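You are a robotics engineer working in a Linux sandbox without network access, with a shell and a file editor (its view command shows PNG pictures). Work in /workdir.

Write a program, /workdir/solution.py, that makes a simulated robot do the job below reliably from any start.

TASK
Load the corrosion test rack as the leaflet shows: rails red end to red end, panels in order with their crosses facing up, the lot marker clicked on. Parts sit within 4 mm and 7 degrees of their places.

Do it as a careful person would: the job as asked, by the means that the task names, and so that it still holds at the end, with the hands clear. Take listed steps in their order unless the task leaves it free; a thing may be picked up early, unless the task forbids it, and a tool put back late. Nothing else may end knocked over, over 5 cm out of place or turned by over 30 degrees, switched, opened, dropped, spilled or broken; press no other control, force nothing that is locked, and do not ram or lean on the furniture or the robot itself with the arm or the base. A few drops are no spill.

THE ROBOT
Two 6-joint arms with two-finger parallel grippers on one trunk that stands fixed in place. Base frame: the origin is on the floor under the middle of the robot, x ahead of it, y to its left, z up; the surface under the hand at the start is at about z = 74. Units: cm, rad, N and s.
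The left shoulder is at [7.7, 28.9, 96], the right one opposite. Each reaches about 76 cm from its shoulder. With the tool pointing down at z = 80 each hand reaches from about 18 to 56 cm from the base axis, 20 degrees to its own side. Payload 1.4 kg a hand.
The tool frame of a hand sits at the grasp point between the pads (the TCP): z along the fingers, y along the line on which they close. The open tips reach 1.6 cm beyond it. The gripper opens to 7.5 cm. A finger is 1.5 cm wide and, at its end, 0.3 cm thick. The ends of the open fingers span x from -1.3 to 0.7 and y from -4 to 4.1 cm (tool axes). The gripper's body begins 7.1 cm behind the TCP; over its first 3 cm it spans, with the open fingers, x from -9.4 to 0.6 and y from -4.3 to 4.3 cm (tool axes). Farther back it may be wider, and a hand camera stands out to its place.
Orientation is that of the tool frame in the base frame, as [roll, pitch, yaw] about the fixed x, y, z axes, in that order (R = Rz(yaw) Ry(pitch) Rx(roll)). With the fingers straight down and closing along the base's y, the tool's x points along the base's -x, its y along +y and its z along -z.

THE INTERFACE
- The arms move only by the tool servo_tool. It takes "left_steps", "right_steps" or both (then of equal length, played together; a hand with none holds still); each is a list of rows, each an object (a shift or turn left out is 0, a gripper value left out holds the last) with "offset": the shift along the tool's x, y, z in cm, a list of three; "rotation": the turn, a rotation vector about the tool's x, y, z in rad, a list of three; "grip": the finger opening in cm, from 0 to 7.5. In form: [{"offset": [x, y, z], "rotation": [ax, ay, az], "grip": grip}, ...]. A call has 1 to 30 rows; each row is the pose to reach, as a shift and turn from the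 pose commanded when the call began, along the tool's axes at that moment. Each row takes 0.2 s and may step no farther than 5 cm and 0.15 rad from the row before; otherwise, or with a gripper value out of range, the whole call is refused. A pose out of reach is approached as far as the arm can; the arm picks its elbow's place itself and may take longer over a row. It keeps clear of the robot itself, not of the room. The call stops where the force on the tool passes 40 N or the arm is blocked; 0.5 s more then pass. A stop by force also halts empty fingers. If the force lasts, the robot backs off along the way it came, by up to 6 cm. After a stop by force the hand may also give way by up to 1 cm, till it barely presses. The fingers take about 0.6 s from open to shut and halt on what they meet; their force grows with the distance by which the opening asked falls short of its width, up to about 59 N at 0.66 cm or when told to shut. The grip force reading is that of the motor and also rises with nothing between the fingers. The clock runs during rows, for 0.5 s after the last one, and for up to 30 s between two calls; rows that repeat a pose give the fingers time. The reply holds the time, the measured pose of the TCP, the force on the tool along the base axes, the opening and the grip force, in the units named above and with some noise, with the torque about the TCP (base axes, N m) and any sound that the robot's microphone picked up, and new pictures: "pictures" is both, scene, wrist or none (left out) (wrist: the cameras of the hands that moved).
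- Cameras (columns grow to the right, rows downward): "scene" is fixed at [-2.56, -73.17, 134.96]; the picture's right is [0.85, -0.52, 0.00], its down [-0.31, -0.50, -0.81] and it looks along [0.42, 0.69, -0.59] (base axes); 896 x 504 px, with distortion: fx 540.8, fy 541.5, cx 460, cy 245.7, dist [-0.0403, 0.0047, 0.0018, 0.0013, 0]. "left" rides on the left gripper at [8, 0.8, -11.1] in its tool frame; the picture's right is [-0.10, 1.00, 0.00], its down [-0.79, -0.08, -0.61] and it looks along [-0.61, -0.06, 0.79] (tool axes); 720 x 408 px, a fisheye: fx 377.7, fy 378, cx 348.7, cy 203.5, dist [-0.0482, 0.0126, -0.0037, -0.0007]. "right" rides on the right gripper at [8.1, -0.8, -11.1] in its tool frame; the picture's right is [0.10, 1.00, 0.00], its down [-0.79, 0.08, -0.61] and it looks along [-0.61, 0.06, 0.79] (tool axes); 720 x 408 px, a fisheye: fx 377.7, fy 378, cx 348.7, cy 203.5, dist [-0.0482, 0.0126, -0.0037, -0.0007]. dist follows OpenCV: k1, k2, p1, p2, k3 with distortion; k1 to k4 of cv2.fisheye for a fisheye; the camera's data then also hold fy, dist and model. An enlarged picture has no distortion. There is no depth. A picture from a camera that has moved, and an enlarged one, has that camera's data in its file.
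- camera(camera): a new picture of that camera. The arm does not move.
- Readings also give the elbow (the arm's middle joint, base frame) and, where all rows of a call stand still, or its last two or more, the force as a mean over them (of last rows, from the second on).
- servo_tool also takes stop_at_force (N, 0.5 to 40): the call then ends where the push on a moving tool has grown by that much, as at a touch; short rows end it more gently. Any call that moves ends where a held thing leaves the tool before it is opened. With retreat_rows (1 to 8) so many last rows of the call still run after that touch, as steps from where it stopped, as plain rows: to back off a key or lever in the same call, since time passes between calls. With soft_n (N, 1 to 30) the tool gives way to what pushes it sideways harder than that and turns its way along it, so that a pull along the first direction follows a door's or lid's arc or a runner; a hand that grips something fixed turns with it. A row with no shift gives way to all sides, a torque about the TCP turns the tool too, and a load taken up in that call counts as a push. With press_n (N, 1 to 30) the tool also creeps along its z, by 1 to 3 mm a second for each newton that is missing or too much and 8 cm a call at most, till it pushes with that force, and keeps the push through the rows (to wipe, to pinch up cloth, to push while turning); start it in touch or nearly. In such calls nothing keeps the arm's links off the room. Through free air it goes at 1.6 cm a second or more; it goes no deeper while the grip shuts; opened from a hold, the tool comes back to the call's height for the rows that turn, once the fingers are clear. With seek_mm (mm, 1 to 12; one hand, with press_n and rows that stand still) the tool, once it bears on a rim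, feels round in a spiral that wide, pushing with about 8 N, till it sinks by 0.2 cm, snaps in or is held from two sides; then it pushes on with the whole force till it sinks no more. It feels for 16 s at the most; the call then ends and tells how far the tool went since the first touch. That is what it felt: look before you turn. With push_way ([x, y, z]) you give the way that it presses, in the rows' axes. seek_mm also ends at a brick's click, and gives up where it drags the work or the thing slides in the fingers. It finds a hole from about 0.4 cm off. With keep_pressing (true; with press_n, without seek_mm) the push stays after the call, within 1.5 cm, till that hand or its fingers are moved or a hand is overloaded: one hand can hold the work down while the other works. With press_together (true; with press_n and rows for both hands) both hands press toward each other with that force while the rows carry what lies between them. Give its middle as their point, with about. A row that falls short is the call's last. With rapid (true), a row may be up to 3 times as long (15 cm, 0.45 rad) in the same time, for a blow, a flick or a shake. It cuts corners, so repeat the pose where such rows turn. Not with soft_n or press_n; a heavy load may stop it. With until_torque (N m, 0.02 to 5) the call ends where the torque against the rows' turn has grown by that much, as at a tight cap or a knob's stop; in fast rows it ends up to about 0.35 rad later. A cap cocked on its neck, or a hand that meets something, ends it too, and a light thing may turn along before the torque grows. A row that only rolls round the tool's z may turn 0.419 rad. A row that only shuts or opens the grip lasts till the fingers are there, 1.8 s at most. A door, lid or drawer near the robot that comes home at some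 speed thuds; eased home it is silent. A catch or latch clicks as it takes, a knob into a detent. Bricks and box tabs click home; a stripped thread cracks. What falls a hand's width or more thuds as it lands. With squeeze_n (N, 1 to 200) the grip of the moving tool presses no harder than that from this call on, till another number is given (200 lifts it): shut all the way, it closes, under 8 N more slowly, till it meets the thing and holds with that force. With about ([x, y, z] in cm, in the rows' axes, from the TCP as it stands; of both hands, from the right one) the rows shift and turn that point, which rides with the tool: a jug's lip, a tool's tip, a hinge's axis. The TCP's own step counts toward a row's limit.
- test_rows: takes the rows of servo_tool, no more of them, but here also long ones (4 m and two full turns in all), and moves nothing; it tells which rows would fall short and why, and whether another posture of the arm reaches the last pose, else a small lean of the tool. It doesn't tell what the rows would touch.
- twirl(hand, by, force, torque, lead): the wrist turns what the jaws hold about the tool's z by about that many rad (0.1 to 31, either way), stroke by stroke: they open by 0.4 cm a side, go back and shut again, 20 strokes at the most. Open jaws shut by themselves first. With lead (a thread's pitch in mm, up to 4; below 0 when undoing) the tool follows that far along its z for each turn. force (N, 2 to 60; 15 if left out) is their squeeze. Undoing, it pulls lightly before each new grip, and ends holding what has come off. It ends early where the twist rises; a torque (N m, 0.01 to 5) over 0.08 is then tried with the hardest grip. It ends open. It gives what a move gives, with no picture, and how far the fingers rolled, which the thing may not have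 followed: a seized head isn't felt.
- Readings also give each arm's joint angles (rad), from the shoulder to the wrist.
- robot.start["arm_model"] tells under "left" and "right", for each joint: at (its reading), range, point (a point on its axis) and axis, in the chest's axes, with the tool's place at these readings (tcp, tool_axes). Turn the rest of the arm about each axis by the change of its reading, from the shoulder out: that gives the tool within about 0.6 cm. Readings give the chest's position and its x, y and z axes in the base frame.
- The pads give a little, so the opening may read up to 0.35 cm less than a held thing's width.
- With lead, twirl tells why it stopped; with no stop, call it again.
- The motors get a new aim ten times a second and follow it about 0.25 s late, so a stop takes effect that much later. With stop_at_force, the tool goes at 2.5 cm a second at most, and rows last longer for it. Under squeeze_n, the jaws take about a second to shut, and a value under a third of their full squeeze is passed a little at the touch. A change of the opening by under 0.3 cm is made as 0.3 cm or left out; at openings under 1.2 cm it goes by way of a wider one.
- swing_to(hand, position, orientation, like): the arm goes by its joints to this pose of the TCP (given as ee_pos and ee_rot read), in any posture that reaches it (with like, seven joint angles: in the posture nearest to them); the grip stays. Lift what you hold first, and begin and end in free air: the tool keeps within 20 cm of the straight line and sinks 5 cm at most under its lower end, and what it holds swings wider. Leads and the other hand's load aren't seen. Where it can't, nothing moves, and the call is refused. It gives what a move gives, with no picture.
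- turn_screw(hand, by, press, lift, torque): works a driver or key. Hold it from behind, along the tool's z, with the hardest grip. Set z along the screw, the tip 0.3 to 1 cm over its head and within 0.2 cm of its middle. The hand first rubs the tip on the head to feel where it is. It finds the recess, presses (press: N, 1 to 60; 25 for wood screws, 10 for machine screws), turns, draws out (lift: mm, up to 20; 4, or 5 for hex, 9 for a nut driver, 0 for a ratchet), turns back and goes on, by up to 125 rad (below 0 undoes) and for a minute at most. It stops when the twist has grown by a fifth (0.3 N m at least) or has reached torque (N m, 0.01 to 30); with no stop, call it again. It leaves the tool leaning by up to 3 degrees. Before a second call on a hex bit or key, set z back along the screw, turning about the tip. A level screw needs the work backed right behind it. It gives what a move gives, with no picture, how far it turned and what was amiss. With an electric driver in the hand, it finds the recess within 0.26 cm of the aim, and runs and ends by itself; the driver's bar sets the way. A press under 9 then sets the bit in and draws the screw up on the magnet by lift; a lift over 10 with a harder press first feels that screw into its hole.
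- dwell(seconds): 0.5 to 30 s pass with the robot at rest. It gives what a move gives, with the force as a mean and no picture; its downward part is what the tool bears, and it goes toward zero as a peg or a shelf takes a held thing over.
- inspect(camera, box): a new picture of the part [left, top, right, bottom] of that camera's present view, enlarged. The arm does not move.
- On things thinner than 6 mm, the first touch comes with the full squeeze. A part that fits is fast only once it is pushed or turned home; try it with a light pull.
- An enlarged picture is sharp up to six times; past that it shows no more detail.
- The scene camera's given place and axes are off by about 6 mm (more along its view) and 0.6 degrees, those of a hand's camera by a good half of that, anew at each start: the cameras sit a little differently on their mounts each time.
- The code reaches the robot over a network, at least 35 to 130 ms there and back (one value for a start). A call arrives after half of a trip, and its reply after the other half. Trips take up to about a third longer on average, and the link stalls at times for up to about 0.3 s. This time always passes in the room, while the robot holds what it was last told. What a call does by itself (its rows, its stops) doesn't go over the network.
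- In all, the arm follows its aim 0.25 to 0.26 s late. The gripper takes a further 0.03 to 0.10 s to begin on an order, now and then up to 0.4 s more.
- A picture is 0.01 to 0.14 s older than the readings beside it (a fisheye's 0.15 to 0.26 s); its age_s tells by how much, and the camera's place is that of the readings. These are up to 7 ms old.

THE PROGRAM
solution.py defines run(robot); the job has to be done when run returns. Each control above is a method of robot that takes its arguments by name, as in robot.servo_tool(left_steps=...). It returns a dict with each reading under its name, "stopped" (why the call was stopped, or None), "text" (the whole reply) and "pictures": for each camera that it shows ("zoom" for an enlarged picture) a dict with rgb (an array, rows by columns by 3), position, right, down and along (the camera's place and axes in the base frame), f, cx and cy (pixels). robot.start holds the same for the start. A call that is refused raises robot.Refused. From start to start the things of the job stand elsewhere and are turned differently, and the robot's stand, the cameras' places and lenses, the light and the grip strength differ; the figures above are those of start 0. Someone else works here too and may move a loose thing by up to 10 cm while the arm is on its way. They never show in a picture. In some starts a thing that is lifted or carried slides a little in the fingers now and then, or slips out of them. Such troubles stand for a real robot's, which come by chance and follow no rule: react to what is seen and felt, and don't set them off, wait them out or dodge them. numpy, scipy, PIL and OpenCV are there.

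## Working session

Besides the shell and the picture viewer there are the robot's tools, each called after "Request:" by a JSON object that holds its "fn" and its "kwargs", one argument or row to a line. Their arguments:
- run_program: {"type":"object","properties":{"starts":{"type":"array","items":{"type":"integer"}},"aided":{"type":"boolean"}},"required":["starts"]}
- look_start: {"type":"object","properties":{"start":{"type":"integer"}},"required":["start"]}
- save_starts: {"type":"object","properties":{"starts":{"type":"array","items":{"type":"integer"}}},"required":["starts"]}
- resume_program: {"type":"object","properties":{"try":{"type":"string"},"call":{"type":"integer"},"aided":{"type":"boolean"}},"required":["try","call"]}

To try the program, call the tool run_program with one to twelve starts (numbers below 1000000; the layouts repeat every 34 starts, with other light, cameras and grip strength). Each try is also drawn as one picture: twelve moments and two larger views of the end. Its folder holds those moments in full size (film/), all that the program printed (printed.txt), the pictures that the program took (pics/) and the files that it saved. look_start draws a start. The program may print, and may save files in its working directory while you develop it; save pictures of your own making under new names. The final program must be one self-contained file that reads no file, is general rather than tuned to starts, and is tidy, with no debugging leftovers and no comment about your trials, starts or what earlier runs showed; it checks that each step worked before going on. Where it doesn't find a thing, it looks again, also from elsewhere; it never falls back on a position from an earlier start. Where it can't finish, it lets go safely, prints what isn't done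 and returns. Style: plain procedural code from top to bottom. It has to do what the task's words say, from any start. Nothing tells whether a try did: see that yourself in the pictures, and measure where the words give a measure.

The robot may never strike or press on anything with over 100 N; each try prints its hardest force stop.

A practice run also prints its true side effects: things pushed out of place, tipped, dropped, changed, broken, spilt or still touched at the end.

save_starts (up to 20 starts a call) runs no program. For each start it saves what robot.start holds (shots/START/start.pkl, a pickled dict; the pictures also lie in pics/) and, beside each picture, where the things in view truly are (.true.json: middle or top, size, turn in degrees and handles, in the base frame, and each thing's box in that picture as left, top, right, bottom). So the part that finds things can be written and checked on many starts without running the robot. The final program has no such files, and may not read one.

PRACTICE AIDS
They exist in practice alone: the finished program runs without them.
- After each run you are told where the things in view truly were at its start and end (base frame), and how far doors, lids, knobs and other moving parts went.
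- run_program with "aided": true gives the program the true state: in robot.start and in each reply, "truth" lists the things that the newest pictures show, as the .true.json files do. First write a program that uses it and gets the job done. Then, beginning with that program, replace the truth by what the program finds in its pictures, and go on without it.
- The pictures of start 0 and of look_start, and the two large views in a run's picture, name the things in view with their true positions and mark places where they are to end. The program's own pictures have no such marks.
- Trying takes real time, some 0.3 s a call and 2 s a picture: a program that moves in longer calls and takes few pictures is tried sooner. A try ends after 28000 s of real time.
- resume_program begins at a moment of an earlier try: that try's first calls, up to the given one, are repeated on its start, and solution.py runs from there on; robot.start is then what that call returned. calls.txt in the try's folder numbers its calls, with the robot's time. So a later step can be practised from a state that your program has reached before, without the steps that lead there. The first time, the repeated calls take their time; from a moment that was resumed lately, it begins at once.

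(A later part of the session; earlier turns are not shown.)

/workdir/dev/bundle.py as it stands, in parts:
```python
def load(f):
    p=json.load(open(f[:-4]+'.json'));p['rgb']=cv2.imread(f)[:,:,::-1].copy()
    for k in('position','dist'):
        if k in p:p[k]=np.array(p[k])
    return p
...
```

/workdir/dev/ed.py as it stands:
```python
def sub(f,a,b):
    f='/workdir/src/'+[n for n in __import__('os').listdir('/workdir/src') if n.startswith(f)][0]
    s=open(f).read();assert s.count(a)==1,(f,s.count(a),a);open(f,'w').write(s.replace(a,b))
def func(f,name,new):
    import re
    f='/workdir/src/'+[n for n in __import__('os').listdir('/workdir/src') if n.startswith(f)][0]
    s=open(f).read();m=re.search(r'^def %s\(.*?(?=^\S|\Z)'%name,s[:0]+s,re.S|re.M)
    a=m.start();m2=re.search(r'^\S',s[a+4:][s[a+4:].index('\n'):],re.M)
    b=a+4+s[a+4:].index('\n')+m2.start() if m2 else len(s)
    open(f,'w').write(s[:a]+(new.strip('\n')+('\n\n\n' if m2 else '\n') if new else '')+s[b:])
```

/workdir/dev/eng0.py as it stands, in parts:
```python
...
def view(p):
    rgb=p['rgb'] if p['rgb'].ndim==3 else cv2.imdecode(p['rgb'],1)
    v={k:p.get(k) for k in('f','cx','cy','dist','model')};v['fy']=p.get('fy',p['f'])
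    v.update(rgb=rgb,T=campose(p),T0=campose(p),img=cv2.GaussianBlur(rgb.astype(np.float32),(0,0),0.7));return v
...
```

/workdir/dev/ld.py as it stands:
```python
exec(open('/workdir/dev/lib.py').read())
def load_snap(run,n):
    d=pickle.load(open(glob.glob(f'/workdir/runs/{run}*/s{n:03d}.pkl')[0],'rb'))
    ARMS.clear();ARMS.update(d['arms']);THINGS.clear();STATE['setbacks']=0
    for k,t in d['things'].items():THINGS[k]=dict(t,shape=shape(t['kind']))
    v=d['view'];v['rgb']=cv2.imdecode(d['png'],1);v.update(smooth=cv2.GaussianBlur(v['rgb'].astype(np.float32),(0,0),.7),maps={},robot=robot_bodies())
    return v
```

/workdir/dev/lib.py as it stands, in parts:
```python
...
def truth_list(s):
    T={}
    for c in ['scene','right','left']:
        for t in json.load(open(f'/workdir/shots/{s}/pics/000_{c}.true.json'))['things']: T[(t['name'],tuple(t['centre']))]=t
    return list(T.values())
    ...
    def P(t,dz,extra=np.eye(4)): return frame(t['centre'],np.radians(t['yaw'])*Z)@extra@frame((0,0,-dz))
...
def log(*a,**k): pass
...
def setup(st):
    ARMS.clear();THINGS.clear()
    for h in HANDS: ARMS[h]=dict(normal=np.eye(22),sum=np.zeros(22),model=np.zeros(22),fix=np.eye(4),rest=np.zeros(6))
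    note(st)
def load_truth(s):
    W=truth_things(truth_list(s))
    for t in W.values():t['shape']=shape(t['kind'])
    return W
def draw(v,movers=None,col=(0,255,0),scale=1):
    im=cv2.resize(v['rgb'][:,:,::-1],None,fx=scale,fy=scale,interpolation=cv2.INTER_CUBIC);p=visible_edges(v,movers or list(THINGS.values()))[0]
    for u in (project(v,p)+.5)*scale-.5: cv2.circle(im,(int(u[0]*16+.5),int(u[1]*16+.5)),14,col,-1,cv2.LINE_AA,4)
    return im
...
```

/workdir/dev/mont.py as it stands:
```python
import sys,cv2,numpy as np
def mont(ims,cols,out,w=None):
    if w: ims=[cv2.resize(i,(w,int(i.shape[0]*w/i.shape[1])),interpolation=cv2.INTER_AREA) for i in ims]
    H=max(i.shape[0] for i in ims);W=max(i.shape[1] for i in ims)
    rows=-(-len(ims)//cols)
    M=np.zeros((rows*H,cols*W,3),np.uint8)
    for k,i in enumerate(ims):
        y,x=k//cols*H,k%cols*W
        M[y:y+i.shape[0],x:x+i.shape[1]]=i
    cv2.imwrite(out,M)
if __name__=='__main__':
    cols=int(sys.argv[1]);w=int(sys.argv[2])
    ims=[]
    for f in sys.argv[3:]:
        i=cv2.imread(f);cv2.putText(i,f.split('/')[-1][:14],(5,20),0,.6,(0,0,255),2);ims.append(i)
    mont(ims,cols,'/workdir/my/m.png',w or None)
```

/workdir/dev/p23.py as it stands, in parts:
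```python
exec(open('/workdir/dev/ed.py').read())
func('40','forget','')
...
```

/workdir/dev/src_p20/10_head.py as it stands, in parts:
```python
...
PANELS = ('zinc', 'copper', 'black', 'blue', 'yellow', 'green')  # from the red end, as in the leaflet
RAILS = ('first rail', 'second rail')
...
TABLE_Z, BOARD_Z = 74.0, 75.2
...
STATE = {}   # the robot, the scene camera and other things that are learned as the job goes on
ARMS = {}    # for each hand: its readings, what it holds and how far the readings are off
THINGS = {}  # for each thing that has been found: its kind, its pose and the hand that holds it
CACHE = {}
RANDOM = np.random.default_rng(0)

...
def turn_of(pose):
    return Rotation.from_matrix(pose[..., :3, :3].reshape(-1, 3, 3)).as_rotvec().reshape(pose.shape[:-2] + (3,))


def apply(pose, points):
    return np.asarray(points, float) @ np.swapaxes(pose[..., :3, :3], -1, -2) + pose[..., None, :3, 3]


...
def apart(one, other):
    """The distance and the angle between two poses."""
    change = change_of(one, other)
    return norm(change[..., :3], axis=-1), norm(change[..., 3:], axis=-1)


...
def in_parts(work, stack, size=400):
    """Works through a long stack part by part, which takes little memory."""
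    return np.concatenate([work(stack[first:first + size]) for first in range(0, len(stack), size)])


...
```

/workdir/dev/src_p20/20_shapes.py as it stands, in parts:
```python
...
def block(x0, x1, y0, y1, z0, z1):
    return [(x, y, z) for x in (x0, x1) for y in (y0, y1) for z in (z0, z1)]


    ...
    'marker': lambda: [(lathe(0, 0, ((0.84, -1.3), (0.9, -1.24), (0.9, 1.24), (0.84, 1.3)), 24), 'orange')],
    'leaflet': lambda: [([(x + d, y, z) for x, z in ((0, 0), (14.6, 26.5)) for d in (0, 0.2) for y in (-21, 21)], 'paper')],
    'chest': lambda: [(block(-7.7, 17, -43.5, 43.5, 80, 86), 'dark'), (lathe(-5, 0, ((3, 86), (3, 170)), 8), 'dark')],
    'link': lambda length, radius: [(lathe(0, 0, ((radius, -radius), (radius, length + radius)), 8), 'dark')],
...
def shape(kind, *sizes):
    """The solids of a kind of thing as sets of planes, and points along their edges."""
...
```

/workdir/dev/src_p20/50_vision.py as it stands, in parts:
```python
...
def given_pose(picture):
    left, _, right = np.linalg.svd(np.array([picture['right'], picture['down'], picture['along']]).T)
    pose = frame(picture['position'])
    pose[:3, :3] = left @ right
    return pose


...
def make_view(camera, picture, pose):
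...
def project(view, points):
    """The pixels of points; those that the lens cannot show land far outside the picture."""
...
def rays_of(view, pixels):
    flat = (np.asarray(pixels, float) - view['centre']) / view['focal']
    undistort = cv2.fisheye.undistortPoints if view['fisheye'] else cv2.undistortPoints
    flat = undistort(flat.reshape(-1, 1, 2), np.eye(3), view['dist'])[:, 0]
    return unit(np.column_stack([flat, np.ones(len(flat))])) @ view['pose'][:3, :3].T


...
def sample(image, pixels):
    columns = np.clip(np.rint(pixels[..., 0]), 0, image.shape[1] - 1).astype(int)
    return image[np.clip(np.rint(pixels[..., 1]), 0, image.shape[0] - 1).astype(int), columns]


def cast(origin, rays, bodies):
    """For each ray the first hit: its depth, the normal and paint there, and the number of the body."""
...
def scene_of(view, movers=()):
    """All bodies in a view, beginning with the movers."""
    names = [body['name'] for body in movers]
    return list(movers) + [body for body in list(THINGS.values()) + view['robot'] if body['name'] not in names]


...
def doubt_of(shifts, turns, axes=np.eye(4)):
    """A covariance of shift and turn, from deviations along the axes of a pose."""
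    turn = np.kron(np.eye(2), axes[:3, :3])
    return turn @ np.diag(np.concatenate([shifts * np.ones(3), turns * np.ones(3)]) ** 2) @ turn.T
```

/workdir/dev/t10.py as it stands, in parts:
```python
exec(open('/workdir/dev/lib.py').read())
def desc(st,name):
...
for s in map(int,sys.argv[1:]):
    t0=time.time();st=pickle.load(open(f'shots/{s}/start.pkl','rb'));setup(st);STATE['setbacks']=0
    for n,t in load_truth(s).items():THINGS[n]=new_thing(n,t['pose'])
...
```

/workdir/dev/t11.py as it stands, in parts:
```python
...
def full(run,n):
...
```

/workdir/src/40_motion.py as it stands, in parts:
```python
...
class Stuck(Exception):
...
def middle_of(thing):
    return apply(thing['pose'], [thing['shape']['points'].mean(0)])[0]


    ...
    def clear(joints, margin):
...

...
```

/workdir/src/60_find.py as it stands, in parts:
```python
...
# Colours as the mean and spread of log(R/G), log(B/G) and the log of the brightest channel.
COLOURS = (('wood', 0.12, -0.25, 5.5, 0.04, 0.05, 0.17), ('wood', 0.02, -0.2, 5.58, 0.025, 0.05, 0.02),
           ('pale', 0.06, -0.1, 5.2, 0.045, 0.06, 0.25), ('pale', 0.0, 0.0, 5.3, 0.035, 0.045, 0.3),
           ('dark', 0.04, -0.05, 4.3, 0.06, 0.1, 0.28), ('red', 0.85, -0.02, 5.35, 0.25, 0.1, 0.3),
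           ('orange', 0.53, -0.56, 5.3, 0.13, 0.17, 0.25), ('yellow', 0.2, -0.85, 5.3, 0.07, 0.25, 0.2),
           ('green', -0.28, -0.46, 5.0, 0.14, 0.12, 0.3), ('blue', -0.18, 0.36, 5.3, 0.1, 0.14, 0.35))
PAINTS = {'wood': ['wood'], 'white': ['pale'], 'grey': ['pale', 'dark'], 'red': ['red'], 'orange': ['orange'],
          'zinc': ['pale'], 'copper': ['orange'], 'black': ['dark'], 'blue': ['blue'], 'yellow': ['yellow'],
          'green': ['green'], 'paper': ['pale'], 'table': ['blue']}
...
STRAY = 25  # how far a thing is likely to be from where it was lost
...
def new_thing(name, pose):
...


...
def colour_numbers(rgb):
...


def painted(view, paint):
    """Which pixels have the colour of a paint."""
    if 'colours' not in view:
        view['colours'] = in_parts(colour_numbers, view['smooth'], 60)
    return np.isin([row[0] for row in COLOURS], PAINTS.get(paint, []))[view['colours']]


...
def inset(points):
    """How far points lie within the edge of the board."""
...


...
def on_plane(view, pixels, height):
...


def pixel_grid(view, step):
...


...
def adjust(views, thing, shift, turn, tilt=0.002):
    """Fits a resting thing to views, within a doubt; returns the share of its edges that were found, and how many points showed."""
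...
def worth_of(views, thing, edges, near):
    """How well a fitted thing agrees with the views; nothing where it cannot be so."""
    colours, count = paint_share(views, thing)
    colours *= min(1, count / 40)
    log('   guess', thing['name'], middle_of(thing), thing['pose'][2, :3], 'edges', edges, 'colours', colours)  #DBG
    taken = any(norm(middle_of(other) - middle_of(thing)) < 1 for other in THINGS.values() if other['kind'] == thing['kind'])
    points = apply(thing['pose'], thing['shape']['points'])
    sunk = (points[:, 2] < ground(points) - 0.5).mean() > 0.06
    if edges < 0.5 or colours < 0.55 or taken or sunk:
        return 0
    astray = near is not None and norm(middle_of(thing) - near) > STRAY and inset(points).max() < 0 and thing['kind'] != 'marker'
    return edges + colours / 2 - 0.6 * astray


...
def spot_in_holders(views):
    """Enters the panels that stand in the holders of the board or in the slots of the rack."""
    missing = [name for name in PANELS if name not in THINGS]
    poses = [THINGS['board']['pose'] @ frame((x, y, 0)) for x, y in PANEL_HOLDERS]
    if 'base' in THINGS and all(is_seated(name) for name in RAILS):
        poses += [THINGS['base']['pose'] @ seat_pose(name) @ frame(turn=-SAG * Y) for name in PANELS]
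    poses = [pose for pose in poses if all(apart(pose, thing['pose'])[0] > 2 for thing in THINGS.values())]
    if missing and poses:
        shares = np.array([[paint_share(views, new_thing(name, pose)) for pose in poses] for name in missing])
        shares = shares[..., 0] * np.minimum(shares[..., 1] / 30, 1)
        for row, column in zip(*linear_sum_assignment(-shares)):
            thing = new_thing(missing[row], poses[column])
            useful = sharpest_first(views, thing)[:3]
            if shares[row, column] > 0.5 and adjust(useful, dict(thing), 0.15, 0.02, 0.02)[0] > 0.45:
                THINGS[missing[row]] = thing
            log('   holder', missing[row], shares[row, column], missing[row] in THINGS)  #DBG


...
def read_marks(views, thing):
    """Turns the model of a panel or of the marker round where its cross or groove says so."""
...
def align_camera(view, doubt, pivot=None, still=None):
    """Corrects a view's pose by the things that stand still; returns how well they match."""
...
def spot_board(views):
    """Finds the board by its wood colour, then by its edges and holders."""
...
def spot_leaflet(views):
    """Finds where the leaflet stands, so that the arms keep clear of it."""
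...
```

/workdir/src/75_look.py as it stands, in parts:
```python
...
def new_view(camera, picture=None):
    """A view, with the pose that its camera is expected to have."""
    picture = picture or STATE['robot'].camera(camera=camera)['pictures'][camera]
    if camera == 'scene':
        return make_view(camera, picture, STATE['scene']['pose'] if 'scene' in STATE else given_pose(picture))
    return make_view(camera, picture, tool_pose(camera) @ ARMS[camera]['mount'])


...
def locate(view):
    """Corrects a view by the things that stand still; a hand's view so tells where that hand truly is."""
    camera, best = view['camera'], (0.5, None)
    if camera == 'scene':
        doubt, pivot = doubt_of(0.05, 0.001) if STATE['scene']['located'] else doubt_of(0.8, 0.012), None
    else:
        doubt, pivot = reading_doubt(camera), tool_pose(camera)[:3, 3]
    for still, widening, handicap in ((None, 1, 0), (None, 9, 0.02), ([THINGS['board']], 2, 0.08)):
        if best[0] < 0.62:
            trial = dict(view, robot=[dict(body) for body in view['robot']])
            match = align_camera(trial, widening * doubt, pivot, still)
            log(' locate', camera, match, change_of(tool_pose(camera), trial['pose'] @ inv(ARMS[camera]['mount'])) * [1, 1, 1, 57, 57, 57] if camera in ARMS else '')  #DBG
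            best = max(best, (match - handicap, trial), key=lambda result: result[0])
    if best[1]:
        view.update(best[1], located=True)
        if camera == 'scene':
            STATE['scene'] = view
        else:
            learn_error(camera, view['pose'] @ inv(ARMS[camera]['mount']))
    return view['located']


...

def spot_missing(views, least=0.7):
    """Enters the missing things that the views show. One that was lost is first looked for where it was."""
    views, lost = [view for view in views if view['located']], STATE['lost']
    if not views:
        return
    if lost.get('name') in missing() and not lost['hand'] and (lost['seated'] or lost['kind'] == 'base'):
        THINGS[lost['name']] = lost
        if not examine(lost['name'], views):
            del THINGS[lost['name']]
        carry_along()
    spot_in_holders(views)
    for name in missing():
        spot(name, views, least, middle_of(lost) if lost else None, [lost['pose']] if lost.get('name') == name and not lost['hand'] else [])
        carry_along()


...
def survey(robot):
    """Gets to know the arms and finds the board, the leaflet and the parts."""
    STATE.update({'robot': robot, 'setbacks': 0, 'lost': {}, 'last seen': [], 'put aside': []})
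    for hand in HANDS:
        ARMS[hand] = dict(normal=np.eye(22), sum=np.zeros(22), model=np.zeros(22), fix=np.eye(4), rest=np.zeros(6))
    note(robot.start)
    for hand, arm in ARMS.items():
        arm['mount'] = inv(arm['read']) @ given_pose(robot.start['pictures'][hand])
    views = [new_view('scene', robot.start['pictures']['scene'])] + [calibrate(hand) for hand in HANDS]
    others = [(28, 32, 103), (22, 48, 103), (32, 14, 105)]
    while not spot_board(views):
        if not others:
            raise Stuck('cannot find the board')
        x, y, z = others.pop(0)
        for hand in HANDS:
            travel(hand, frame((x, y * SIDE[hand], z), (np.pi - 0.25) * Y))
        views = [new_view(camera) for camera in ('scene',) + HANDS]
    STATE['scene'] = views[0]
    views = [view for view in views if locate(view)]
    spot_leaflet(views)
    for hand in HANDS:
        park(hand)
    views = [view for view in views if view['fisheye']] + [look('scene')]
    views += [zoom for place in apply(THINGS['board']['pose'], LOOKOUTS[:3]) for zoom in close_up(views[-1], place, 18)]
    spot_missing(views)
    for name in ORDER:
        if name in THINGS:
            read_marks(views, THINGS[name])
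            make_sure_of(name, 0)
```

```bash
cd /workdir && cat > dev/c1.py <<'E'
exec(open('/workdir/dev/lib.py').read())
import os
cv2.setNumThreads(1)
out={}
S=sorted(map(int,os.listdir('shots')))[int(sys.argv[1])::2]
for s in S:
    st=pickle.load(open(f'shots/{s}/start.pkl','rb'));setup(st);W=load_truth(s)
    if 'board' not in W: print(s,'no board');continue
    has_leaf=any('leaflet' in t['name'] for t in truth_list(s))
    for n,t in W.items(): THINGS[n]=new_thing(n,t['pose'])
    for c in('scene','left','right'):
        v=make_view(c,st['pictures'][c],given_pose(st['pictures'][c]))
        m=align_camera(v,doubt_of(.8,.04 if v['fisheye'] else .012))
        if m<.55: continue
        grid=pixel_grid(v,1).reshape(-1,2)
        box=project(v,apply(W['board']['pose'],block(-25,25,-45,45,-1,10)))
        if not v['fisheye']: grid=grid[((grid>box.min(0))&(grid<box.max(0))).all(1)]
        B=scene_of(v);d,nrm,paint,own=cast(v['pose'][:3,3],rays_of(v,grid),B)
        names=np.array([b['name'] for b in B]+['none'])[own]
        lab=np.char.add(np.char.add(np.where(np.char.find(names,'rail')>=0,'rail',names),':'),paint)
        loc=apply(inv(W['board']['pose']),on_plane(v,grid,TABLE_Z))
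        lab=np.where((own<0)&(np.abs(loc[:,0]-2)<18)&(np.abs(loc[:,1])<39),'table',lab)
        res={}
        for l in set(lab):
            M=np.zeros(v['rgb'].shape[:2],np.uint8);M[grid[lab==l][:,1],grid[lab==l][:,0]]=1
            M=cv2.erode(M,np.ones((3,3)))>0
            px=v['smooth'][M]
            if len(px)>=8: res[str(l)]=px[RANDOM.permutation(len(px))[:400]].astype(np.float16)
        out[s,c]=res
pickle.dump(out,open(f'my/col{sys.argv[1]}.pkl','wb'))
E
time (OMP_NUM_THREADS=1 python3 dev/c1.py 0 & OMP_NUM_THREADS=1 python3 dev/c1.py 1; wait)
```

```text
real	2m32.536s
user	4m43.307s
sys	0m7.715s
```

```bash
cd /workdir && cat > dev/c2.py <<'E'
exec(open('/workdir/dev/lib.py').read())
D={**pickle.load(open('my/col0.pkl','rb')),**pickle.load(open('my/col1.pkl','rb'))}
print(len(D))
def feat(px):
    l=np.log(px.astype(np.float32)+12);return np.c_[l[:,0]-l[:,1],l[:,2]-l[:,1],l.max(1)]
labs=['board:wood','table','board:white','rail:white','zinc:coat','base:grey','leaflet:paper','black:coat','base:red','marker:orange','copper:coat','yellow:coat','green:coat','blue:coat']
for cam in (('scene',),('left','right')):
  print(cam)
  for l in labs:
    K=[k for k in D if k[1] in cam and l in D[k]]
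    if not K:continue
    F=np.array([np.median(feat(D[k][l]),0) for k in K])
    paint=l.split(':')[-1];paint=l.split(':')[0] if paint=='coat' else paint
    ok=np.array([np.isin([r[0] for r in COLOURS],PAINTS[paint])[colour_numbers(D[k][l])].mean() for k in K])
    print('%-14s n%3d'%(l,len(K)),'mean',F.mean(0),'sd',F.std(0).round(3),'min',F.min(0),'max',F.max(0),'ok mean %.2f'%ok.mean(),'low',np.sort(ok)[:5])
for l in labs: 
    if l in D[49,'scene']: print(l,np.median(feat(D[49,'scene'][l]),0),np.median(D[49,'scene'][l],0))
E
python3 dev/c2.py
```

```text
283
('scene',)
board:wood     n 95 mean [ 0.11 -0.25  5.48] sd [0.03 0.03 0.08] min [ 0.01 -0.32  5.22] max [ 0.17 -0.19  5.59] ok mean 0.93 low [0.06 0.65 0.72 0.74 0.77]
table          n 95 mean [-0.23  0.38  5.39] sd [0.05 0.04 0.1 ] min [-0.35  0.27  5.16] max [-0.13  0.46  5.59] ok mean 0.97 low [0.83 0.91 0.91 0.92 0.93]
board:white    n 95 mean [ 0.06 -0.12  5.17] sd [0.03 0.03 0.13] min [-0.06 -0.2   4.88] max [ 0.14 -0.04  5.54] ok mean 0.92 low [0.39 0.49 0.52 0.61 0.62]
rail:white     n 95 mean [ 0.05 -0.09  5.24] sd [0.03 0.04 0.16] min [-0.06 -0.2   4.89] max [0.16 0.01 5.57] ok mean 0.94 low [0.31 0.58 0.62 0.65 0.68]
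zinc:coat      n 85 mean [ 0.06 -0.13  5.16] sd [0.03 0.06 0.1 ] min [-0.03 -0.22  4.89] max [0.14 0.18 5.48] ok mean 0.90 low [0.   0.08 0.18 0.18 0.36]
base:grey      n 93 mean [-0.01  0.    4.98] sd [0.03 0.03 0.14] min [-0.14 -0.09  4.69] max [0.08 0.07 5.29] ok mean 0.99 low [0.25 0.95 0.96 0.97 0.98]
leaflet:paper  n 95 mean [ 0.02 -0.05  5.43] sd [0.03 0.03 0.09] min [-0.09 -0.11  5.14] max [0.09 0.01 5.58] ok mean 0.78 low [0.38 0.46 0.51 0.51 0.53]
black:coat     n 89 mean [ 0.1  -0.15  4.31] sd [0.04 0.04 0.19] min [-0.04 -0.26  3.97] max [ 0.23 -0.05  4.77] ok mean 0.87 low [0.27 0.36 0.58 0.6  0.67]
base:red       n 86 mean [ 0.93 -0.01  5.46] sd [0.08 0.03 0.1 ] min [ 0.62 -0.13  4.96] max [1.09 0.06 5.58] ok mean 0.99 low [0.79 0.87 0.91 0.97 0.98]
marker:orange  n 84 mean [ 0.46 -0.59  5.44] sd [0.08 0.1  0.19] min [ 0.13 -0.76  3.96] max [ 0.63 -0.07  5.57] ok mean 0.86 low [0.   0.49 0.56 0.6  0.62]
copper:coat    n 89 mean [ 0.53 -0.47  5.23] sd [0.07 0.08 0.11] min [ 0.34 -0.62  4.98] max [ 0.64 -0.18  5.53] ok mean 0.98 low [0.5  0.63 0.75 0.88 0.89]
yellow:coat    n 91 mean [ 0.2  -0.78  5.26] sd [0.05 0.26 0.17] min [ 0.01 -1.45  4.35] max [0.3  0.02 5.58] ok mean 0.95 low [0.   0.   0.17 0.66 0.82]
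green:coat     n 86 mean [-0.23 -0.42  4.94] sd [0.11 0.08 0.17] min [-0.64 -0.63  4.12] max [-0.07 -0.05  5.33] ok mean 0.98 low [0.43 0.61 0.76 0.83 0.9 ]
blue:coat      n 82 mean [-0.09  0.28  4.95] sd [0.08 0.09 0.15] min [-0.44  0.08  4.6 ] max [0.05 0.55 5.3 ] ok mean 0.86 low [0.17 0.24 0.37 0.47 0.54]
('left', 'right')
board:wood     n188 mean [ 0.09 -0.24  5.51] sd [0.04 0.03 0.06] min [ 0.   -0.33  5.31] max [ 0.19 -0.03  5.59] ok mean 0.92 low [0.21 0.4  0.58 0.64 0.65]
table          n188 mean [-0.23  0.38  5.42] sd [0.04 0.05 0.13] min [-0.35 -0.    4.17] max [0.01 0.48 5.59] ok mean 0.97 low [0.   0.79 0.89 0.89 0.9 ]
board:white    n188 mean [ 0.06 -0.11  5.15] sd [0.03 0.03 0.11] min [-0.04 -0.2   4.82] max [ 0.16 -0.03  5.55] ok mean 0.91 low [0.36 0.55 0.56 0.65 0.66]
rail:white     n188 mean [ 0.06 -0.11  5.19] sd [0.03 0.04 0.15] min [-0.04 -0.21  4.74] max [0.16 0.01 5.59] ok mean 0.93 low [0.35 0.55 0.55 0.6  0.65]
zinc:coat      n164 mean [ 0.05 -0.08  5.19] sd [0.03 0.08 0.11] min [-0.06 -0.26  4.43] max [0.16 0.12 5.47] ok mean 0.85 low [0.03 0.12 0.37 0.37 0.5 ]
base:grey      n188 mean [-0.01  0.01  5.  ] sd [0.03 0.03 0.14] min [-0.11 -0.06  4.49] max [0.08 0.07 5.47] ok mean 0.99 low [0.39 0.53 0.9  0.91 0.92]
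leaflet:paper  n188 mean [ 0.01 -0.01  5.4 ] sd [0.05 0.08 0.11] min [-0.33 -0.13  4.74] max [0.08 0.43 5.59] ok mean 0.67 low [0.15 0.28 0.3  0.31 0.32]
black:coat     n128 mean [ 0.1  -0.12  4.28] sd [0.04 0.04 0.14] min [-0.   -0.24  3.97] max [0.19 0.02 4.71] ok mean 0.86 low [0.48 0.66 0.67 0.67 0.71]
base:red       n180 mean [ 0.83 -0.02  5.42] sd [0.16 0.05 0.23] min [ 0.03 -0.26  4.1 ] max [1.11 0.07 5.59] ok mean 0.96 low [0.   0.1  0.13 0.17 0.69]
marker:orange  n127 mean [ 0.43 -0.54  5.46] sd [0.09 0.1  0.13] min [ 0.19 -0.76  4.76] max [ 0.6  -0.26  5.58] ok mean 0.77 low [0.28 0.29 0.33 0.38 0.38]
copper:coat    n161 mean [ 0.61 -0.58  5.25] sd [0.06 0.08 0.15] min [ 0.03 -0.72  4.14] max [0.72 0.02 5.58] ok mean 0.97 low [0.29 0.62 0.71 0.78 0.82]
yellow:coat    n162 mean [ 0.22 -0.89  5.29] sd [0.04 0.22 0.19] min [-0.   -1.36  4.02] max [ 0.31 -0.02  5.58] ok mean 0.97 low [0.   0.   0.   0.69 0.74]
green:coat     n187 mean [-0.36 -0.5   4.92] sd [0.12 0.07 0.14] min [-0.61 -0.64  4.49] max [-0.11 -0.23  5.31] ok mean 0.99 low [0.54 0.78 0.79 0.79 0.9 ]
blue:coat      n187 mean [-0.19  0.4   4.96] sd [0.07 0.07 0.16] min [-0.36  0.03  4.13] max [-0.01  0.54  5.28] ok mean 0.96 low [0.06 0.56 0.57 0.6  0.7 ]
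board:wood [ 0.04 -0.22  5.59] [254.5 243.8 191.2]
table [-0.13  0.32  5.51] [143.  164.6 234.2]
board:white [ 0.14 -0.16  5.43] [215.2 183.6 155.4]
rail:white [ 0.16 -0.16  5.41] [211.  177.9 151.1]
zinc:coat [ 0.14 -0.19  5.48] [226.8 194.4 157.8]
base:grey [ 0.08 -0.03  5.2 ] [169.5 153.5 149.1]
leaflet:paper [ 0.02 -0.04  5.56] [248.5 236.8 229.2]
black:coat [ 0.21 -0.18  4.54] [81.6  64.44 51.6 ]
base:red [ 0.81 -0.03  5.54] [243.2  100.94  96.56]
marker:orange [ 0.37 -0.48  5.56] [247.2  165.8   96.25]
copper:coat [ 0.61 -0.57  5.53] [240.8 125.8  66.4]
yellow:coat [ 0.3  -1.08  5.55] [244.5 179.4  51.3]
green:coat [-0.14 -0.48  5.15] [140.2  160.8   95.25]
```

```bash
cd /workdir && cat > dev/c3.py <<'E'
exec(open('/workdir/dev/lib.py').read())
D={**pickle.load(open('my/col0.pkl','rb')),**pickle.load(open('my/col1.pkl','rb'))}
def feat(px):
    l=np.log(px.astype(np.float32)+12);return np.c_[l[:,0]-l[:,1],l[:,2]-l[:,1],l.max(1)]
labs=['board:wood','table','board:white','rail:white','zinc:coat','base:grey','black:coat','base:red','marker:orange','copper:coat','yellow:coat','green:coat','blue:coat']
def med(k,l):
    if l not in D[k]: return np.full(3,np.nan)
    px=D[k][l];px=px[px.max(1)<245]
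    return np.median(feat(px),0) if len(px)>=8 else np.full(3,np.nan)
K=list(D);M={l:np.array([med(k,l) for k in K]) for l in labs}
for l in labs: print(l,np.isnan(M[l][:,0]).sum(),np.nanmedian(M[l],0))
Z0={l:M[l]-np.nanmedian(M[l],0) for l in labs}
rs=lambda a:(1.48*np.nanmedian(np.abs(a-np.nanmedian(a,0)),0))
np.set_printoptions(precision=3)
for name,ref in (('none',0*Z0['table']),('white',Z0['board:white']),('table',Z0['table']),('wood',Z0['board:wood']),('w+t',np.nanmean([Z0['board:white'],Z0['table']],0)),('w+t+w',np.nanmean([Z0['board:white'],Z0['table'],Z0['board:wood']],0))):
    print(name,*['%s %s'%(l[:9],rs(Z0[l]-ref)) for l in ('board:wood','rail:white','zinc:coat','base:grey','black:coat','blue:coat')],sep=' | ')
E
python3 dev/c3.py 2>&1 | grep -v Warn
```

```text
board:wood 0 [ 0.12 -0.26  5.46]
table 0 [-0.23  0.39  5.41]
board:white 0 [ 0.06 -0.12  5.14]
rail:white 0 [ 0.06 -0.12  5.17]
zinc:coat 34 [ 0.05 -0.12  5.18]
base:grey 2 [-0.01  0.01  4.99]
black:coat 66 [ 0.1  -0.13  4.28]
base:red 17 [ 0.95 -0.02  5.36]
marker:orange 72 [ 0.49 -0.6   5.4 ]
copper:coat 33 [ 0.6  -0.55  5.25]
yellow:coat 32 [ 0.21 -0.85  5.3 ]
green:coat 10 [-0.31 -0.48  4.92]
blue:coat 14 [-0.17  0.38  4.97]
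none | board:woo [0.029 0.026 0.033] | rail:whit [0.029 0.037 0.114] | zinc:coat [0.031 0.059 0.101] | base:grey [0.025 0.024 0.129] | black:coa [0.031 0.04  0.17 ] | blue:coat [0.093 0.086 0.154]
white | board:woo [0.016 0.021 0.098] | rail:whit [0.01  0.019 0.075] | zinc:coat [0.016 0.042 0.072] | base:grey [0.011 0.019 0.118] | black:coa [0.018 0.033 0.105] | blue:coat [0.09  0.087 0.121]
table | board:woo [0.03  0.029 0.075] | rail:whit [0.029 0.037 0.115] | zinc:coat [0.032 0.056 0.067] | base:grey [0.024 0.021 0.137] | black:coa [0.029 0.032 0.124] | blue:coat [0.094 0.089 0.102]
wood | board:woo [0. 0. 0.] | rail:whit [0.015 0.018 0.101] | zinc:coat [0.017 0.047 0.071] | base:grey [0.011 0.012 0.116] | black:coa [0.02  0.021 0.147] | blue:coat [0.087 0.082 0.129]
w+t | board:woo [0.018 0.018 0.068] | rail:whit [0.018 0.023 0.072] | zinc:coat [0.021 0.046 0.055] | base:grey [0.013 0.014 0.118] | black:coa [0.02  0.03  0.106] | blue:coat [0.09  0.086 0.11 ]
w+t+w | board:woo [0.012 0.012 0.045] | rail:whit [0.015 0.019 0.079] | zinc:coat [0.017 0.046 0.058] | base:grey [0.01  0.011 0.114] | black:coa [0.018 0.025 0.121] | blue:coat [0.091 0.081 0.115]
```

```bash
cd /workdir && cat > dev/c4.py <<'E'
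exec(open('/workdir/dev/lib.py').read())
D={**pickle.load(open('my/col0.pkl','rb')),**pickle.load(open('my/col1.pkl','rb'))}
def feat(px):
    l=np.log(px.astype(np.float32)+12);return np.c_[l[:,0]-l[:,1],l[:,2]-l[:,1],l.max(1)]
labs={'board:wood':4,'table':2,'board:white':.5,'rail:white':1.5,'zinc:coat':1.5,'base:grey':1,'black:coat':1,'base:red':1,'marker:orange':1.5,'copper:coat':1,'yellow:coat':1,'green:coat':1,'blue:coat':1}
names=[r[0] for r in COLOURS]
def data(mode):
    F,G,OK,Wt,LB=[],[],[],[],[]
    for k,d in D.items():
        w=feat(d['board:white']);t=np.median(w[w[:,2]<5.55],0)[:2]-(0.06,-0.12)
        for l,wt in labs.items():
            if l in d:
                f=feat(d[l][:80])
                if mode>=1: f[:,:2]-=t*(np.interp(f[:,2:],(5.54,5.585),(1,0)) if mode==2 else 1)
                p=l.split(':')[-1];p=l.split(':')[0] if p=='coat' else p
                F.append(f);G.append(np.full(len(f),len(Wt)));OK.append(np.isin(names,PAINTS[p]));Wt.append(wt);LB.append(l)
    return np.vstack(F).astype(np.float32).T.copy(),np.concatenate(G),np.array(OK),np.array(Wt),np.array(LB)
def cost(F,r): return sum(((F[k]-np.float32(r[k]))/np.float32(r[3+k]))**2+np.float32(2*np.log(r[3+k])) for k in range(3))
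def show(tag,ok,LB): print(tag,*['%s %.2f/%.2f'%(l.split(':')[0][:5] if l!='board:white' else 'hold',ok[LB==l].mean(),np.percentile(ok[LB==l],3)) for l in labs],flush=True)
for mode in map(int,sys.argv[1:]):
    F,G,OK,Wt,LB=data(mode);P=np.array([r[1:] for r in COLOURS]);N=np.bincount(G)
    C=np.array([cost(F,r) for r in P])
    def loss(win):
        ok=np.bincount(G,OK[G,win])/N;return (Wt*((1-ok)+2*(1-ok)**2)).sum()/Wt.sum(),ok
    L,ok=loss(C.argmin(0));show('mode%d before %.4f'%(mode,L),ok,LB)
    for it in range(5):
        for c in range(len(P)):
            O=C.copy();O[c]=1e9;ow,oc=O.argmin(0),O.min(0)
            for j in range(6):
                for sg in (1,-1):
                    while True:
                        r=P[c].copy()
                        if j<3:r[j]=round(r[j]+sg*max(.01,.2*r[3+j]),2)
                        else:r[j]=round(r[j]*1.12**sg,3)
                        if j>=3 and r[j]<.015:break
                        cc=cost(F,r);l2,ok2=loss(np.where(cc<oc,c,ow))
                        if l2<L-1e-4:L,ok,P[c],C[c]=l2,ok2,r,cc
                        else:break
    show('mode%d after %.4f'%(mode,L),ok,LB);print([(n,*map(float,p)) for n,p in zip(names,P)])
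E
(OMP_NUM_THREADS=1 python3 dev/c4.py 0 1 > my/c4a.txt & OMP_NUM_THREADS=1 python3 dev/c4.py 2 > my/c4b.txt; wait); cat my/c4a.txt my/c4b.txt
```

```text
mode0 before 0.1114 board 0.93/0.69 table 0.97/0.89 hold 0.91/0.63 rail 0.93/0.65 zinc 0.87/0.37 base 0.99/0.94 black 0.86/0.65 base 0.97/0.74 marke 0.80/0.40 coppe 0.97/0.81 yello 0.96/0.71 green 0.99/0.89 blue 0.93/0.58
mode0 after 0.0805 board 0.94/0.76 table 0.97/0.90 hold 0.95/0.81 rail 0.96/0.77 zinc 0.89/0.52 base 0.99/0.96 black 0.86/0.64 base 0.97/0.72 marke 0.89/0.62 coppe 0.99/0.83 yello 0.95/0.55 green 0.99/0.88 blue 0.95/0.66
[('wood', 0.09, -0.27, 5.53, 0.05, 0.08, 0.17), ('wood', -0.03, -0.21, 5.57, 0.025, 0.056, 0.02), ('pale', 0.11, -0.1, 5.25, 0.045, 0.06, 0.25), ('pale', -0.02, 0.0, 5.24, 0.035, 0.045, 0.3), ('dark', 0.11, -0.05, 4.24, 0.054, 0.089, 0.28), ('red', 1.0, -0.02, 5.35, 0.178, 0.1, 0.3), ('orange', 0.38, -0.56, 5.3, 0.13, 0.17, 0.25), ('yellow', 0.2, -0.85, 5.3, 0.078, 0.25, 0.2), ('green', -0.28, -0.46, 5.0, 0.14, 0.12, 0.3), ('blue', -0.18, 0.36, 5.23, 0.157, 0.125, 0.35)]
mode1 before 0.0941 board 0.94/0.76 table 0.97/0.90 hold 0.94/0.79 rail 0.94/0.72 zinc 0.90/0.55 base 0.99/0.97 black 0.86/0.65 base 0.97/0.77 marke 0.80/0.42 coppe 0.97/0.81 yello 0.96/0.68 green 0.99/0.91 blue 0.92/0.53
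mode1 after 0.0693 board 0.96/0.85 table 0.97/0.90 hold 0.95/0.83 rail 0.96/0.78 zinc 0.91/0.55 base 0.99/0.95 black 0.87/0.65 base 0.97/0.74 marke 0.91/0.63 coppe 0.99/0.82 yello 0.96/0.66 green 0.98/0.84 blue 0.95/0.64
[('wood', 0.07, -0.25, 5.5, 0.045, 0.071, 0.239), ('wood', -0.03, -0.21, 5.56, 0.031, 0.05, 0.025), ('pale', 0.08, -0.1, 5.2, 0.032, 0.067, 0.199), ('pale', 0.0, 0.0, 5.3, 0.035, 0.045, 0.3), ('dark', 0.06, -0.09, 4.18, 0.054, 0.089, 0.28), ('red', 1.1, -0.02, 5.35, 0.223, 0.1, 0.3), ('orange', 0.38, -0.53, 5.35, 0.13, 0.17, 0.223), ('yellow', 0.2, -0.85, 5.34, 0.078, 0.25, 0.2), ('green', -0.28, -0.44, 5.0, 0.14, 0.12, 0.3), ('blue', -0.14, 0.36, 5.3, 0.1, 0.14, 0.35)]
mode2 before 0.0918 board 0.94/0.75 table 0.97/0.90 hold 0.94/0.81 rail 0.95/0.77 zinc 0.90/0.55 base 0.99/0.97 black 0.86/0.65 base 0.97/0.77 marke 0.80/0.43 coppe 0.97/0.81 yello 0.96/0.68 green 0.99/0.91 blue 0.92/0.53
mode2 after 0.0678 board 0.96/0.86 table 0.97/0.89 hold 0.95/0.82 rail 0.96/0.75 zinc 0.91/0.56 base 0.99/0.95 black 0.87/0.66 base 0.97/0.74 marke 0.90/0.64 coppe 0.99/0.82 yello 0.96/0.68 green 0.99/0.86 blue 0.95/0.74
[('wood', 0.08, -0.26, 5.5, 0.045, 0.063, 0.19), ('wood', 0.0, -0.2, 5.54, 0.025, 0.045, 0.062), ('pale', 0.06, -0.11, 5.24, 0.04, 0.06, 0.199), ('pale', -0.05, 0.01, 5.3, 0.028, 0.045, 0.3), ('dark', 0.06, -0.07, 4.12, 0.054, 0.089, 0.28), ('red', 1.1, -0.02, 5.35, 0.223, 0.1, 0.3), ('orange', 0.38, -0.53, 5.35, 0.13, 0.17, 0.223), ('yellow', 0.2, -0.85, 5.3, 0.078, 0.25, 0.2), ('green', -0.28, -0.46, 5.0, 0.14, 0.12, 0.3), ('blue', -0.14, 0.36, 5.22, 0.1, 0.14, 0.392)]
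```

```bash
cd /workdir && python3 - <<'E'
exec(open('dev/lib.py').read())
n=0
for s in range(34):
    L=[t for t in truth_list(s) if 'leaflet' in t['name']]
    if L and n<3: print(s,L[0]);n+=1
    W=load_truth(s)
    if L: print(s,(inv(W['board']['pose'])@W['leaflet']['pose'])[:3,3],np.degrees(turn_of(inv(W['board']['pose'])@W['leaflet']['pose'])[2]).round(),end=' | ')
E
python3 - <<'E'
import os;os.chdir('/workdir')
exec(open('dev/ld.py').read())
v=load_snap('033_start49',5);cv2.imwrite('my/m.png',np.hstack([v['rgb'][:,:,::-1],load_snap('033_start49',4)['rgb'][:v['rgb'].shape[0],:,::-1]]) if 0 else v['rgb'][:,:,::-1])
E
```

```text
0 {'name': 'leaflet', 'centre': [72.1, -8.9, 87.3], 'size': [42.0, 19.3, 26.5], 'yaw': -99.0, 'tilt': 0, 'foot_top_z': [74.0, 100.5], 'box': [82, 258, 387, 478]}
0 [22.69  5.79 -1.2 ] -9.0 | 2 {'name': 'leaflet', 'centre': [71.0, -10.9, 87.3], 'size': [42.0, 19.3, 26.5], 'yaw': -85.0, 'tilt': 0, 'foot_top_z': [74.0, 100.5], 'box': [-12, 265, 187, 487]}
2 [21.24  7.32 -1.2 ] 4.0 | 4 {'name': 'leaflet', 'centre': [65.3, -17.3, 87.3], 'size': [42.0, 19.3, 26.5], 'yaw': -82.0, 'tilt': 0, 'foot_top_z': [74.0, 100.5], 'box': [118, 231, 397, 470]}
4 [21.05  0.28 -1.2 ] 8.0 | 5 [21.66 -6.24 -1.2 ] -2.0 | 7 [20.13 10.14 -1.2 ] -3.0 | 9 [20.86  4.52 -1.2 ] -2.0 | 11 [21.39 -8.91 -1.2 ] 9.0 | 12 [19.31 -1.32 -1.2 ] -1.0 | 13 [23.68  9.66 -1.2 ] -10.0 | 18 [23.72  3.3  -1.2 ] 10.0 | 22 [21.08 -8.2  -1.2 ] 5.0 | 27 [20.19  1.34 -1.2 ] 4.0 | 29 [23.25 -7.17 -1.2 ] 1.0 | 
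```

```bash
cd /workdir && cp -r src dev/src_p24 && cat > dev/p24.py <<'E'
exec(open('/workdir/dev/ed.py').read())
sub('20',"""for d in (0, 0.2) for y in (-21, 21)], 'paper')],
""","""for d in (0, 0.2) for y in (-21, 21)], 'paper'),
                        (block(0.3, 19.3, -21, 21, 0, 0.2), 'paper')],
""")
s=open('/workdir/src/60_find.py').read()
a=s.index("COLOURS = ((");b=s.index("PAINTS = ")
open('/workdir/src/60_find.py','w').write(s[:a]+"""COLOURS = (('wood', 0.07, -0.25, 5.5, 0.045, 0.07, 0.24), ('wood', -0.03, -0.21, 5.56, 0.03, 0.05, 0.025),
           ('pale', 0.08, -0.1, 5.2, 0.032, 0.067, 0.2), ('pale', 0.0, 0.0, 5.3, 0.035, 0.045, 0.3),
           ('dark', 0.06, -0.09, 4.18, 0.054, 0.09, 0.28), ('red', 1.0, -0.02, 5.35, 0.22, 0.1, 0.3),
           ('orange', 0.4, -0.53, 5.35, 0.13, 0.17, 0.22), ('yellow', 0.2, -0.85, 5.34, 0.078, 0.25, 0.2),
           ('green', -0.28, -0.44, 5.0, 0.14, 0.12, 0.3), ('blue', -0.14, 0.36, 5.3, 0.1, 0.14, 0.35))
HOLDER_SHADE = (0.06, -0.12)
"""+s[b:])
func('60','colour_numbers','''
def shades_of(rgb):
    red, green, blue = np.moveaxis(np.log(rgb.astype(np.float32) + 12), -1, 0)
    return np.array([red - green, blue - green, np.maximum(np.maximum(red, green), blue)])


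def learn_tint(view):
    """Learns the colour cast of a camera from the holders on the board, where they show well."""
    grid = pixel_grid(view, 2)
    _, _, paint, owner = cast(view['pose'][:3, 3], rays_of(view, grid.reshape(-1, 2)), scene_of(view, [THINGS['board']]))
    holders = cv2.erode(((paint == 'white') & (owner == 0)).reshape(grid.shape[:2]).astype(np.uint8), np.ones((2, 2)))
    shades = shades_of(sample(view['smooth'], grid[holders > 0]))
    shades = shades[:2, shades[2] < 5.55]
    if shades.shape[1] > 25:
        TINTS[view['camera']] = np.clip(np.median(shades, 1) - HOLDER_SHADE, -0.12, 0.12).tolist() + [0]
        log('tint', view['camera'], np.array(TINTS[view['camera']]), shades.shape[1])  #DBG
        view.pop('colours', None)


def colour_numbers(rgb, tint):
    shades = [shade - offset for shade, offset in zip(shades_of(rgb), tint)]
    costs = [sum(((shade - row[1 + k]) / row[4 + k]) ** 2 + 2 * float(np.log(row[4 + k])) for k, shade in enumerate(shades))
             for row in COLOURS]
    return np.argmin(costs, 0).astype(np.uint8)
''')
sub('60',"in_parts(colour_numbers, view['smooth'], 60)","in_parts(lambda rows: colour_numbers(rows, TINTS.get(view['camera'], (0, 0, 0))), view['smooth'], 60)")
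sub('10',"CACHE = {}\n","TINTS = {}   # for each camera: its colour cast\nCACHE = {}\n")
sub('75',"""        view.update(best[1], located=True)
""","""        view.update(best[1], located=True)
        if camera not in TINTS:
            learn_tint(view)
""")
sub('60',"""            if shares[row, column] > 0.5 and adjust(useful, dict(thing), 0.15, 0.02, 0.02)[0] > 0.45:
""","""            if shares[row, column] > 0.3 and adjust(useful, dict(thing), 0.15, 0.02, 0.02)[0] > max(0.45, 0.95 - shares[row, column]):
""")
sub('60',"""    astray = near is not None and norm(middle_of(thing) - near) > STRAY and inset(points).max() < 0 and thing['kind'] != 'marker'
    return edges + colours / 2 - 0.6 * astray
""","""    unlikely = thing['kind'] != 'marker' and inset(points).max() < 0 and (near is None or norm(middle_of(thing) - near) > STRAY)
    return edges + colours / 2 - unlikely * (0.2 if near is None else 0.6)
""")
sub('75',"""    spot_missing(views)
""","""    spot_missing(views, 0.9)
""")
sub('75',"def spot_missing(views, least=0.7):","def spot_missing(views, least):")
E
python3 dev/p24.py
cat > dev/t9.py <<'E'
exec(open('/workdir/dev/lib.py').read())
cv2.setNumThreads(1)
LOGS=[]
def log(*a,**k): LOGS.append(' '.join(str(round(float(x),2)) if isinstance(x,(float,np.floating)) else str(x) for x in a))
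def last(w): return [l for l in LOGS if l.startswith(w)][-1]
for s in map(int,sys.argv[2:]):
    t0=time.time();LOGS.clear();TINTS.clear();st=pickle.load(open(f'shots/{s}/start.pkl','rb'));setup(st);W=load_truth(s)
    STATE.update({'lost':{}})
    for h,arm in ARMS.items(): arm['mount']=inv(arm['read'])@given_pose(st['pictures'][h])
    V=[make_view(c,st['pictures'][c],given_pose(st['pictures'][c])) for c in('scene','left','right')]
    if not spot_board(V):print(s,'NO BOARD',LOGS);continue
    out=[LOGS[0].split(']')[0][6:]];S=W['board']['pose']@inv(THINGS['board']['pose']);out.append('b%.1f'%apart(W['board']['pose'],THINGS['board']['pose'])[0])
    STATE['scene']=V[0]
    V=[v for v in V if locate(v)];out.append('v%d t%d'%(len(V),len(TINTS)))
    spot_leaflet(V);out.append('leaf'+last('leaflet').split()[1]+('/%.1f'%apart(S@THINGS['leaflet']['pose'],W['leaflet']['pose'])[0] if any('leaflet' in t['name'] for t in truth_list(s)) else ''))
    if 'L' not in sys.argv[1]:
      spot_missing(V,0.9)
      for n in('base',)+RAILS+PANELS+('marker',):
        if n not in THINGS:out.append('MISSING-'+n);continue
        t=THINGS[n];read_marks(V,t);P=S@t['pose'];c=lambda p:apply(p,[t['shape']['points'].mean(0)])[0]
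        Q=min((W[m]['pose'] for m in(RAILS if n in RAILS else [n]) if m in W),key=lambda q:norm(c(q)-c(P)),default=np.eye(4))
        d=norm(c(P)-c(Q));a=np.degrees(apart(P,Q)[1] if n!='marker' else np.arccos(P[:3,2]@Q[:3,2]))
        if d>.5 or (a>4 and n!='marker' and (t['sure'] or t['kind']!='panel')):out.append('%s:%.1f/%.0f%s'%(n,d,a,'' if t.get('sure',True) else '?'))
    print(s,*out,'%.0fs'%(time.time()-t0),flush=True)
    if 'v' in sys.argv[1]:print(*LOGS,sep='\n');mont([draw(v) for v in V],2,'my/m.png')
E
python3 dev/t9.py vL 49
```

```text
49 [0.68, 0.34 b0.4 v3 t3 leaf0.62 4s
board [0.68, 0.34] [ 44.74 -22.61  75.2 ] [-0.   -0.    0.01]
 locate scene 0.67 
tint scene [ 0.09 -0.04  0.  ] 130
 locate left 0.69 [-1.26  0.52  0.36  1.62  0.25 -1.85]
tint left [0.02 0.01 0.  ] 289
 locate right 0.65 [-0.74 -0.18 -0.   -1.89  2.71 -0.28]
tint right [-0.03  0.01  0.  ] 1424
leaflet 0.62 [21.71  5.35 -1.17] [-0.    0.   -0.11]
```

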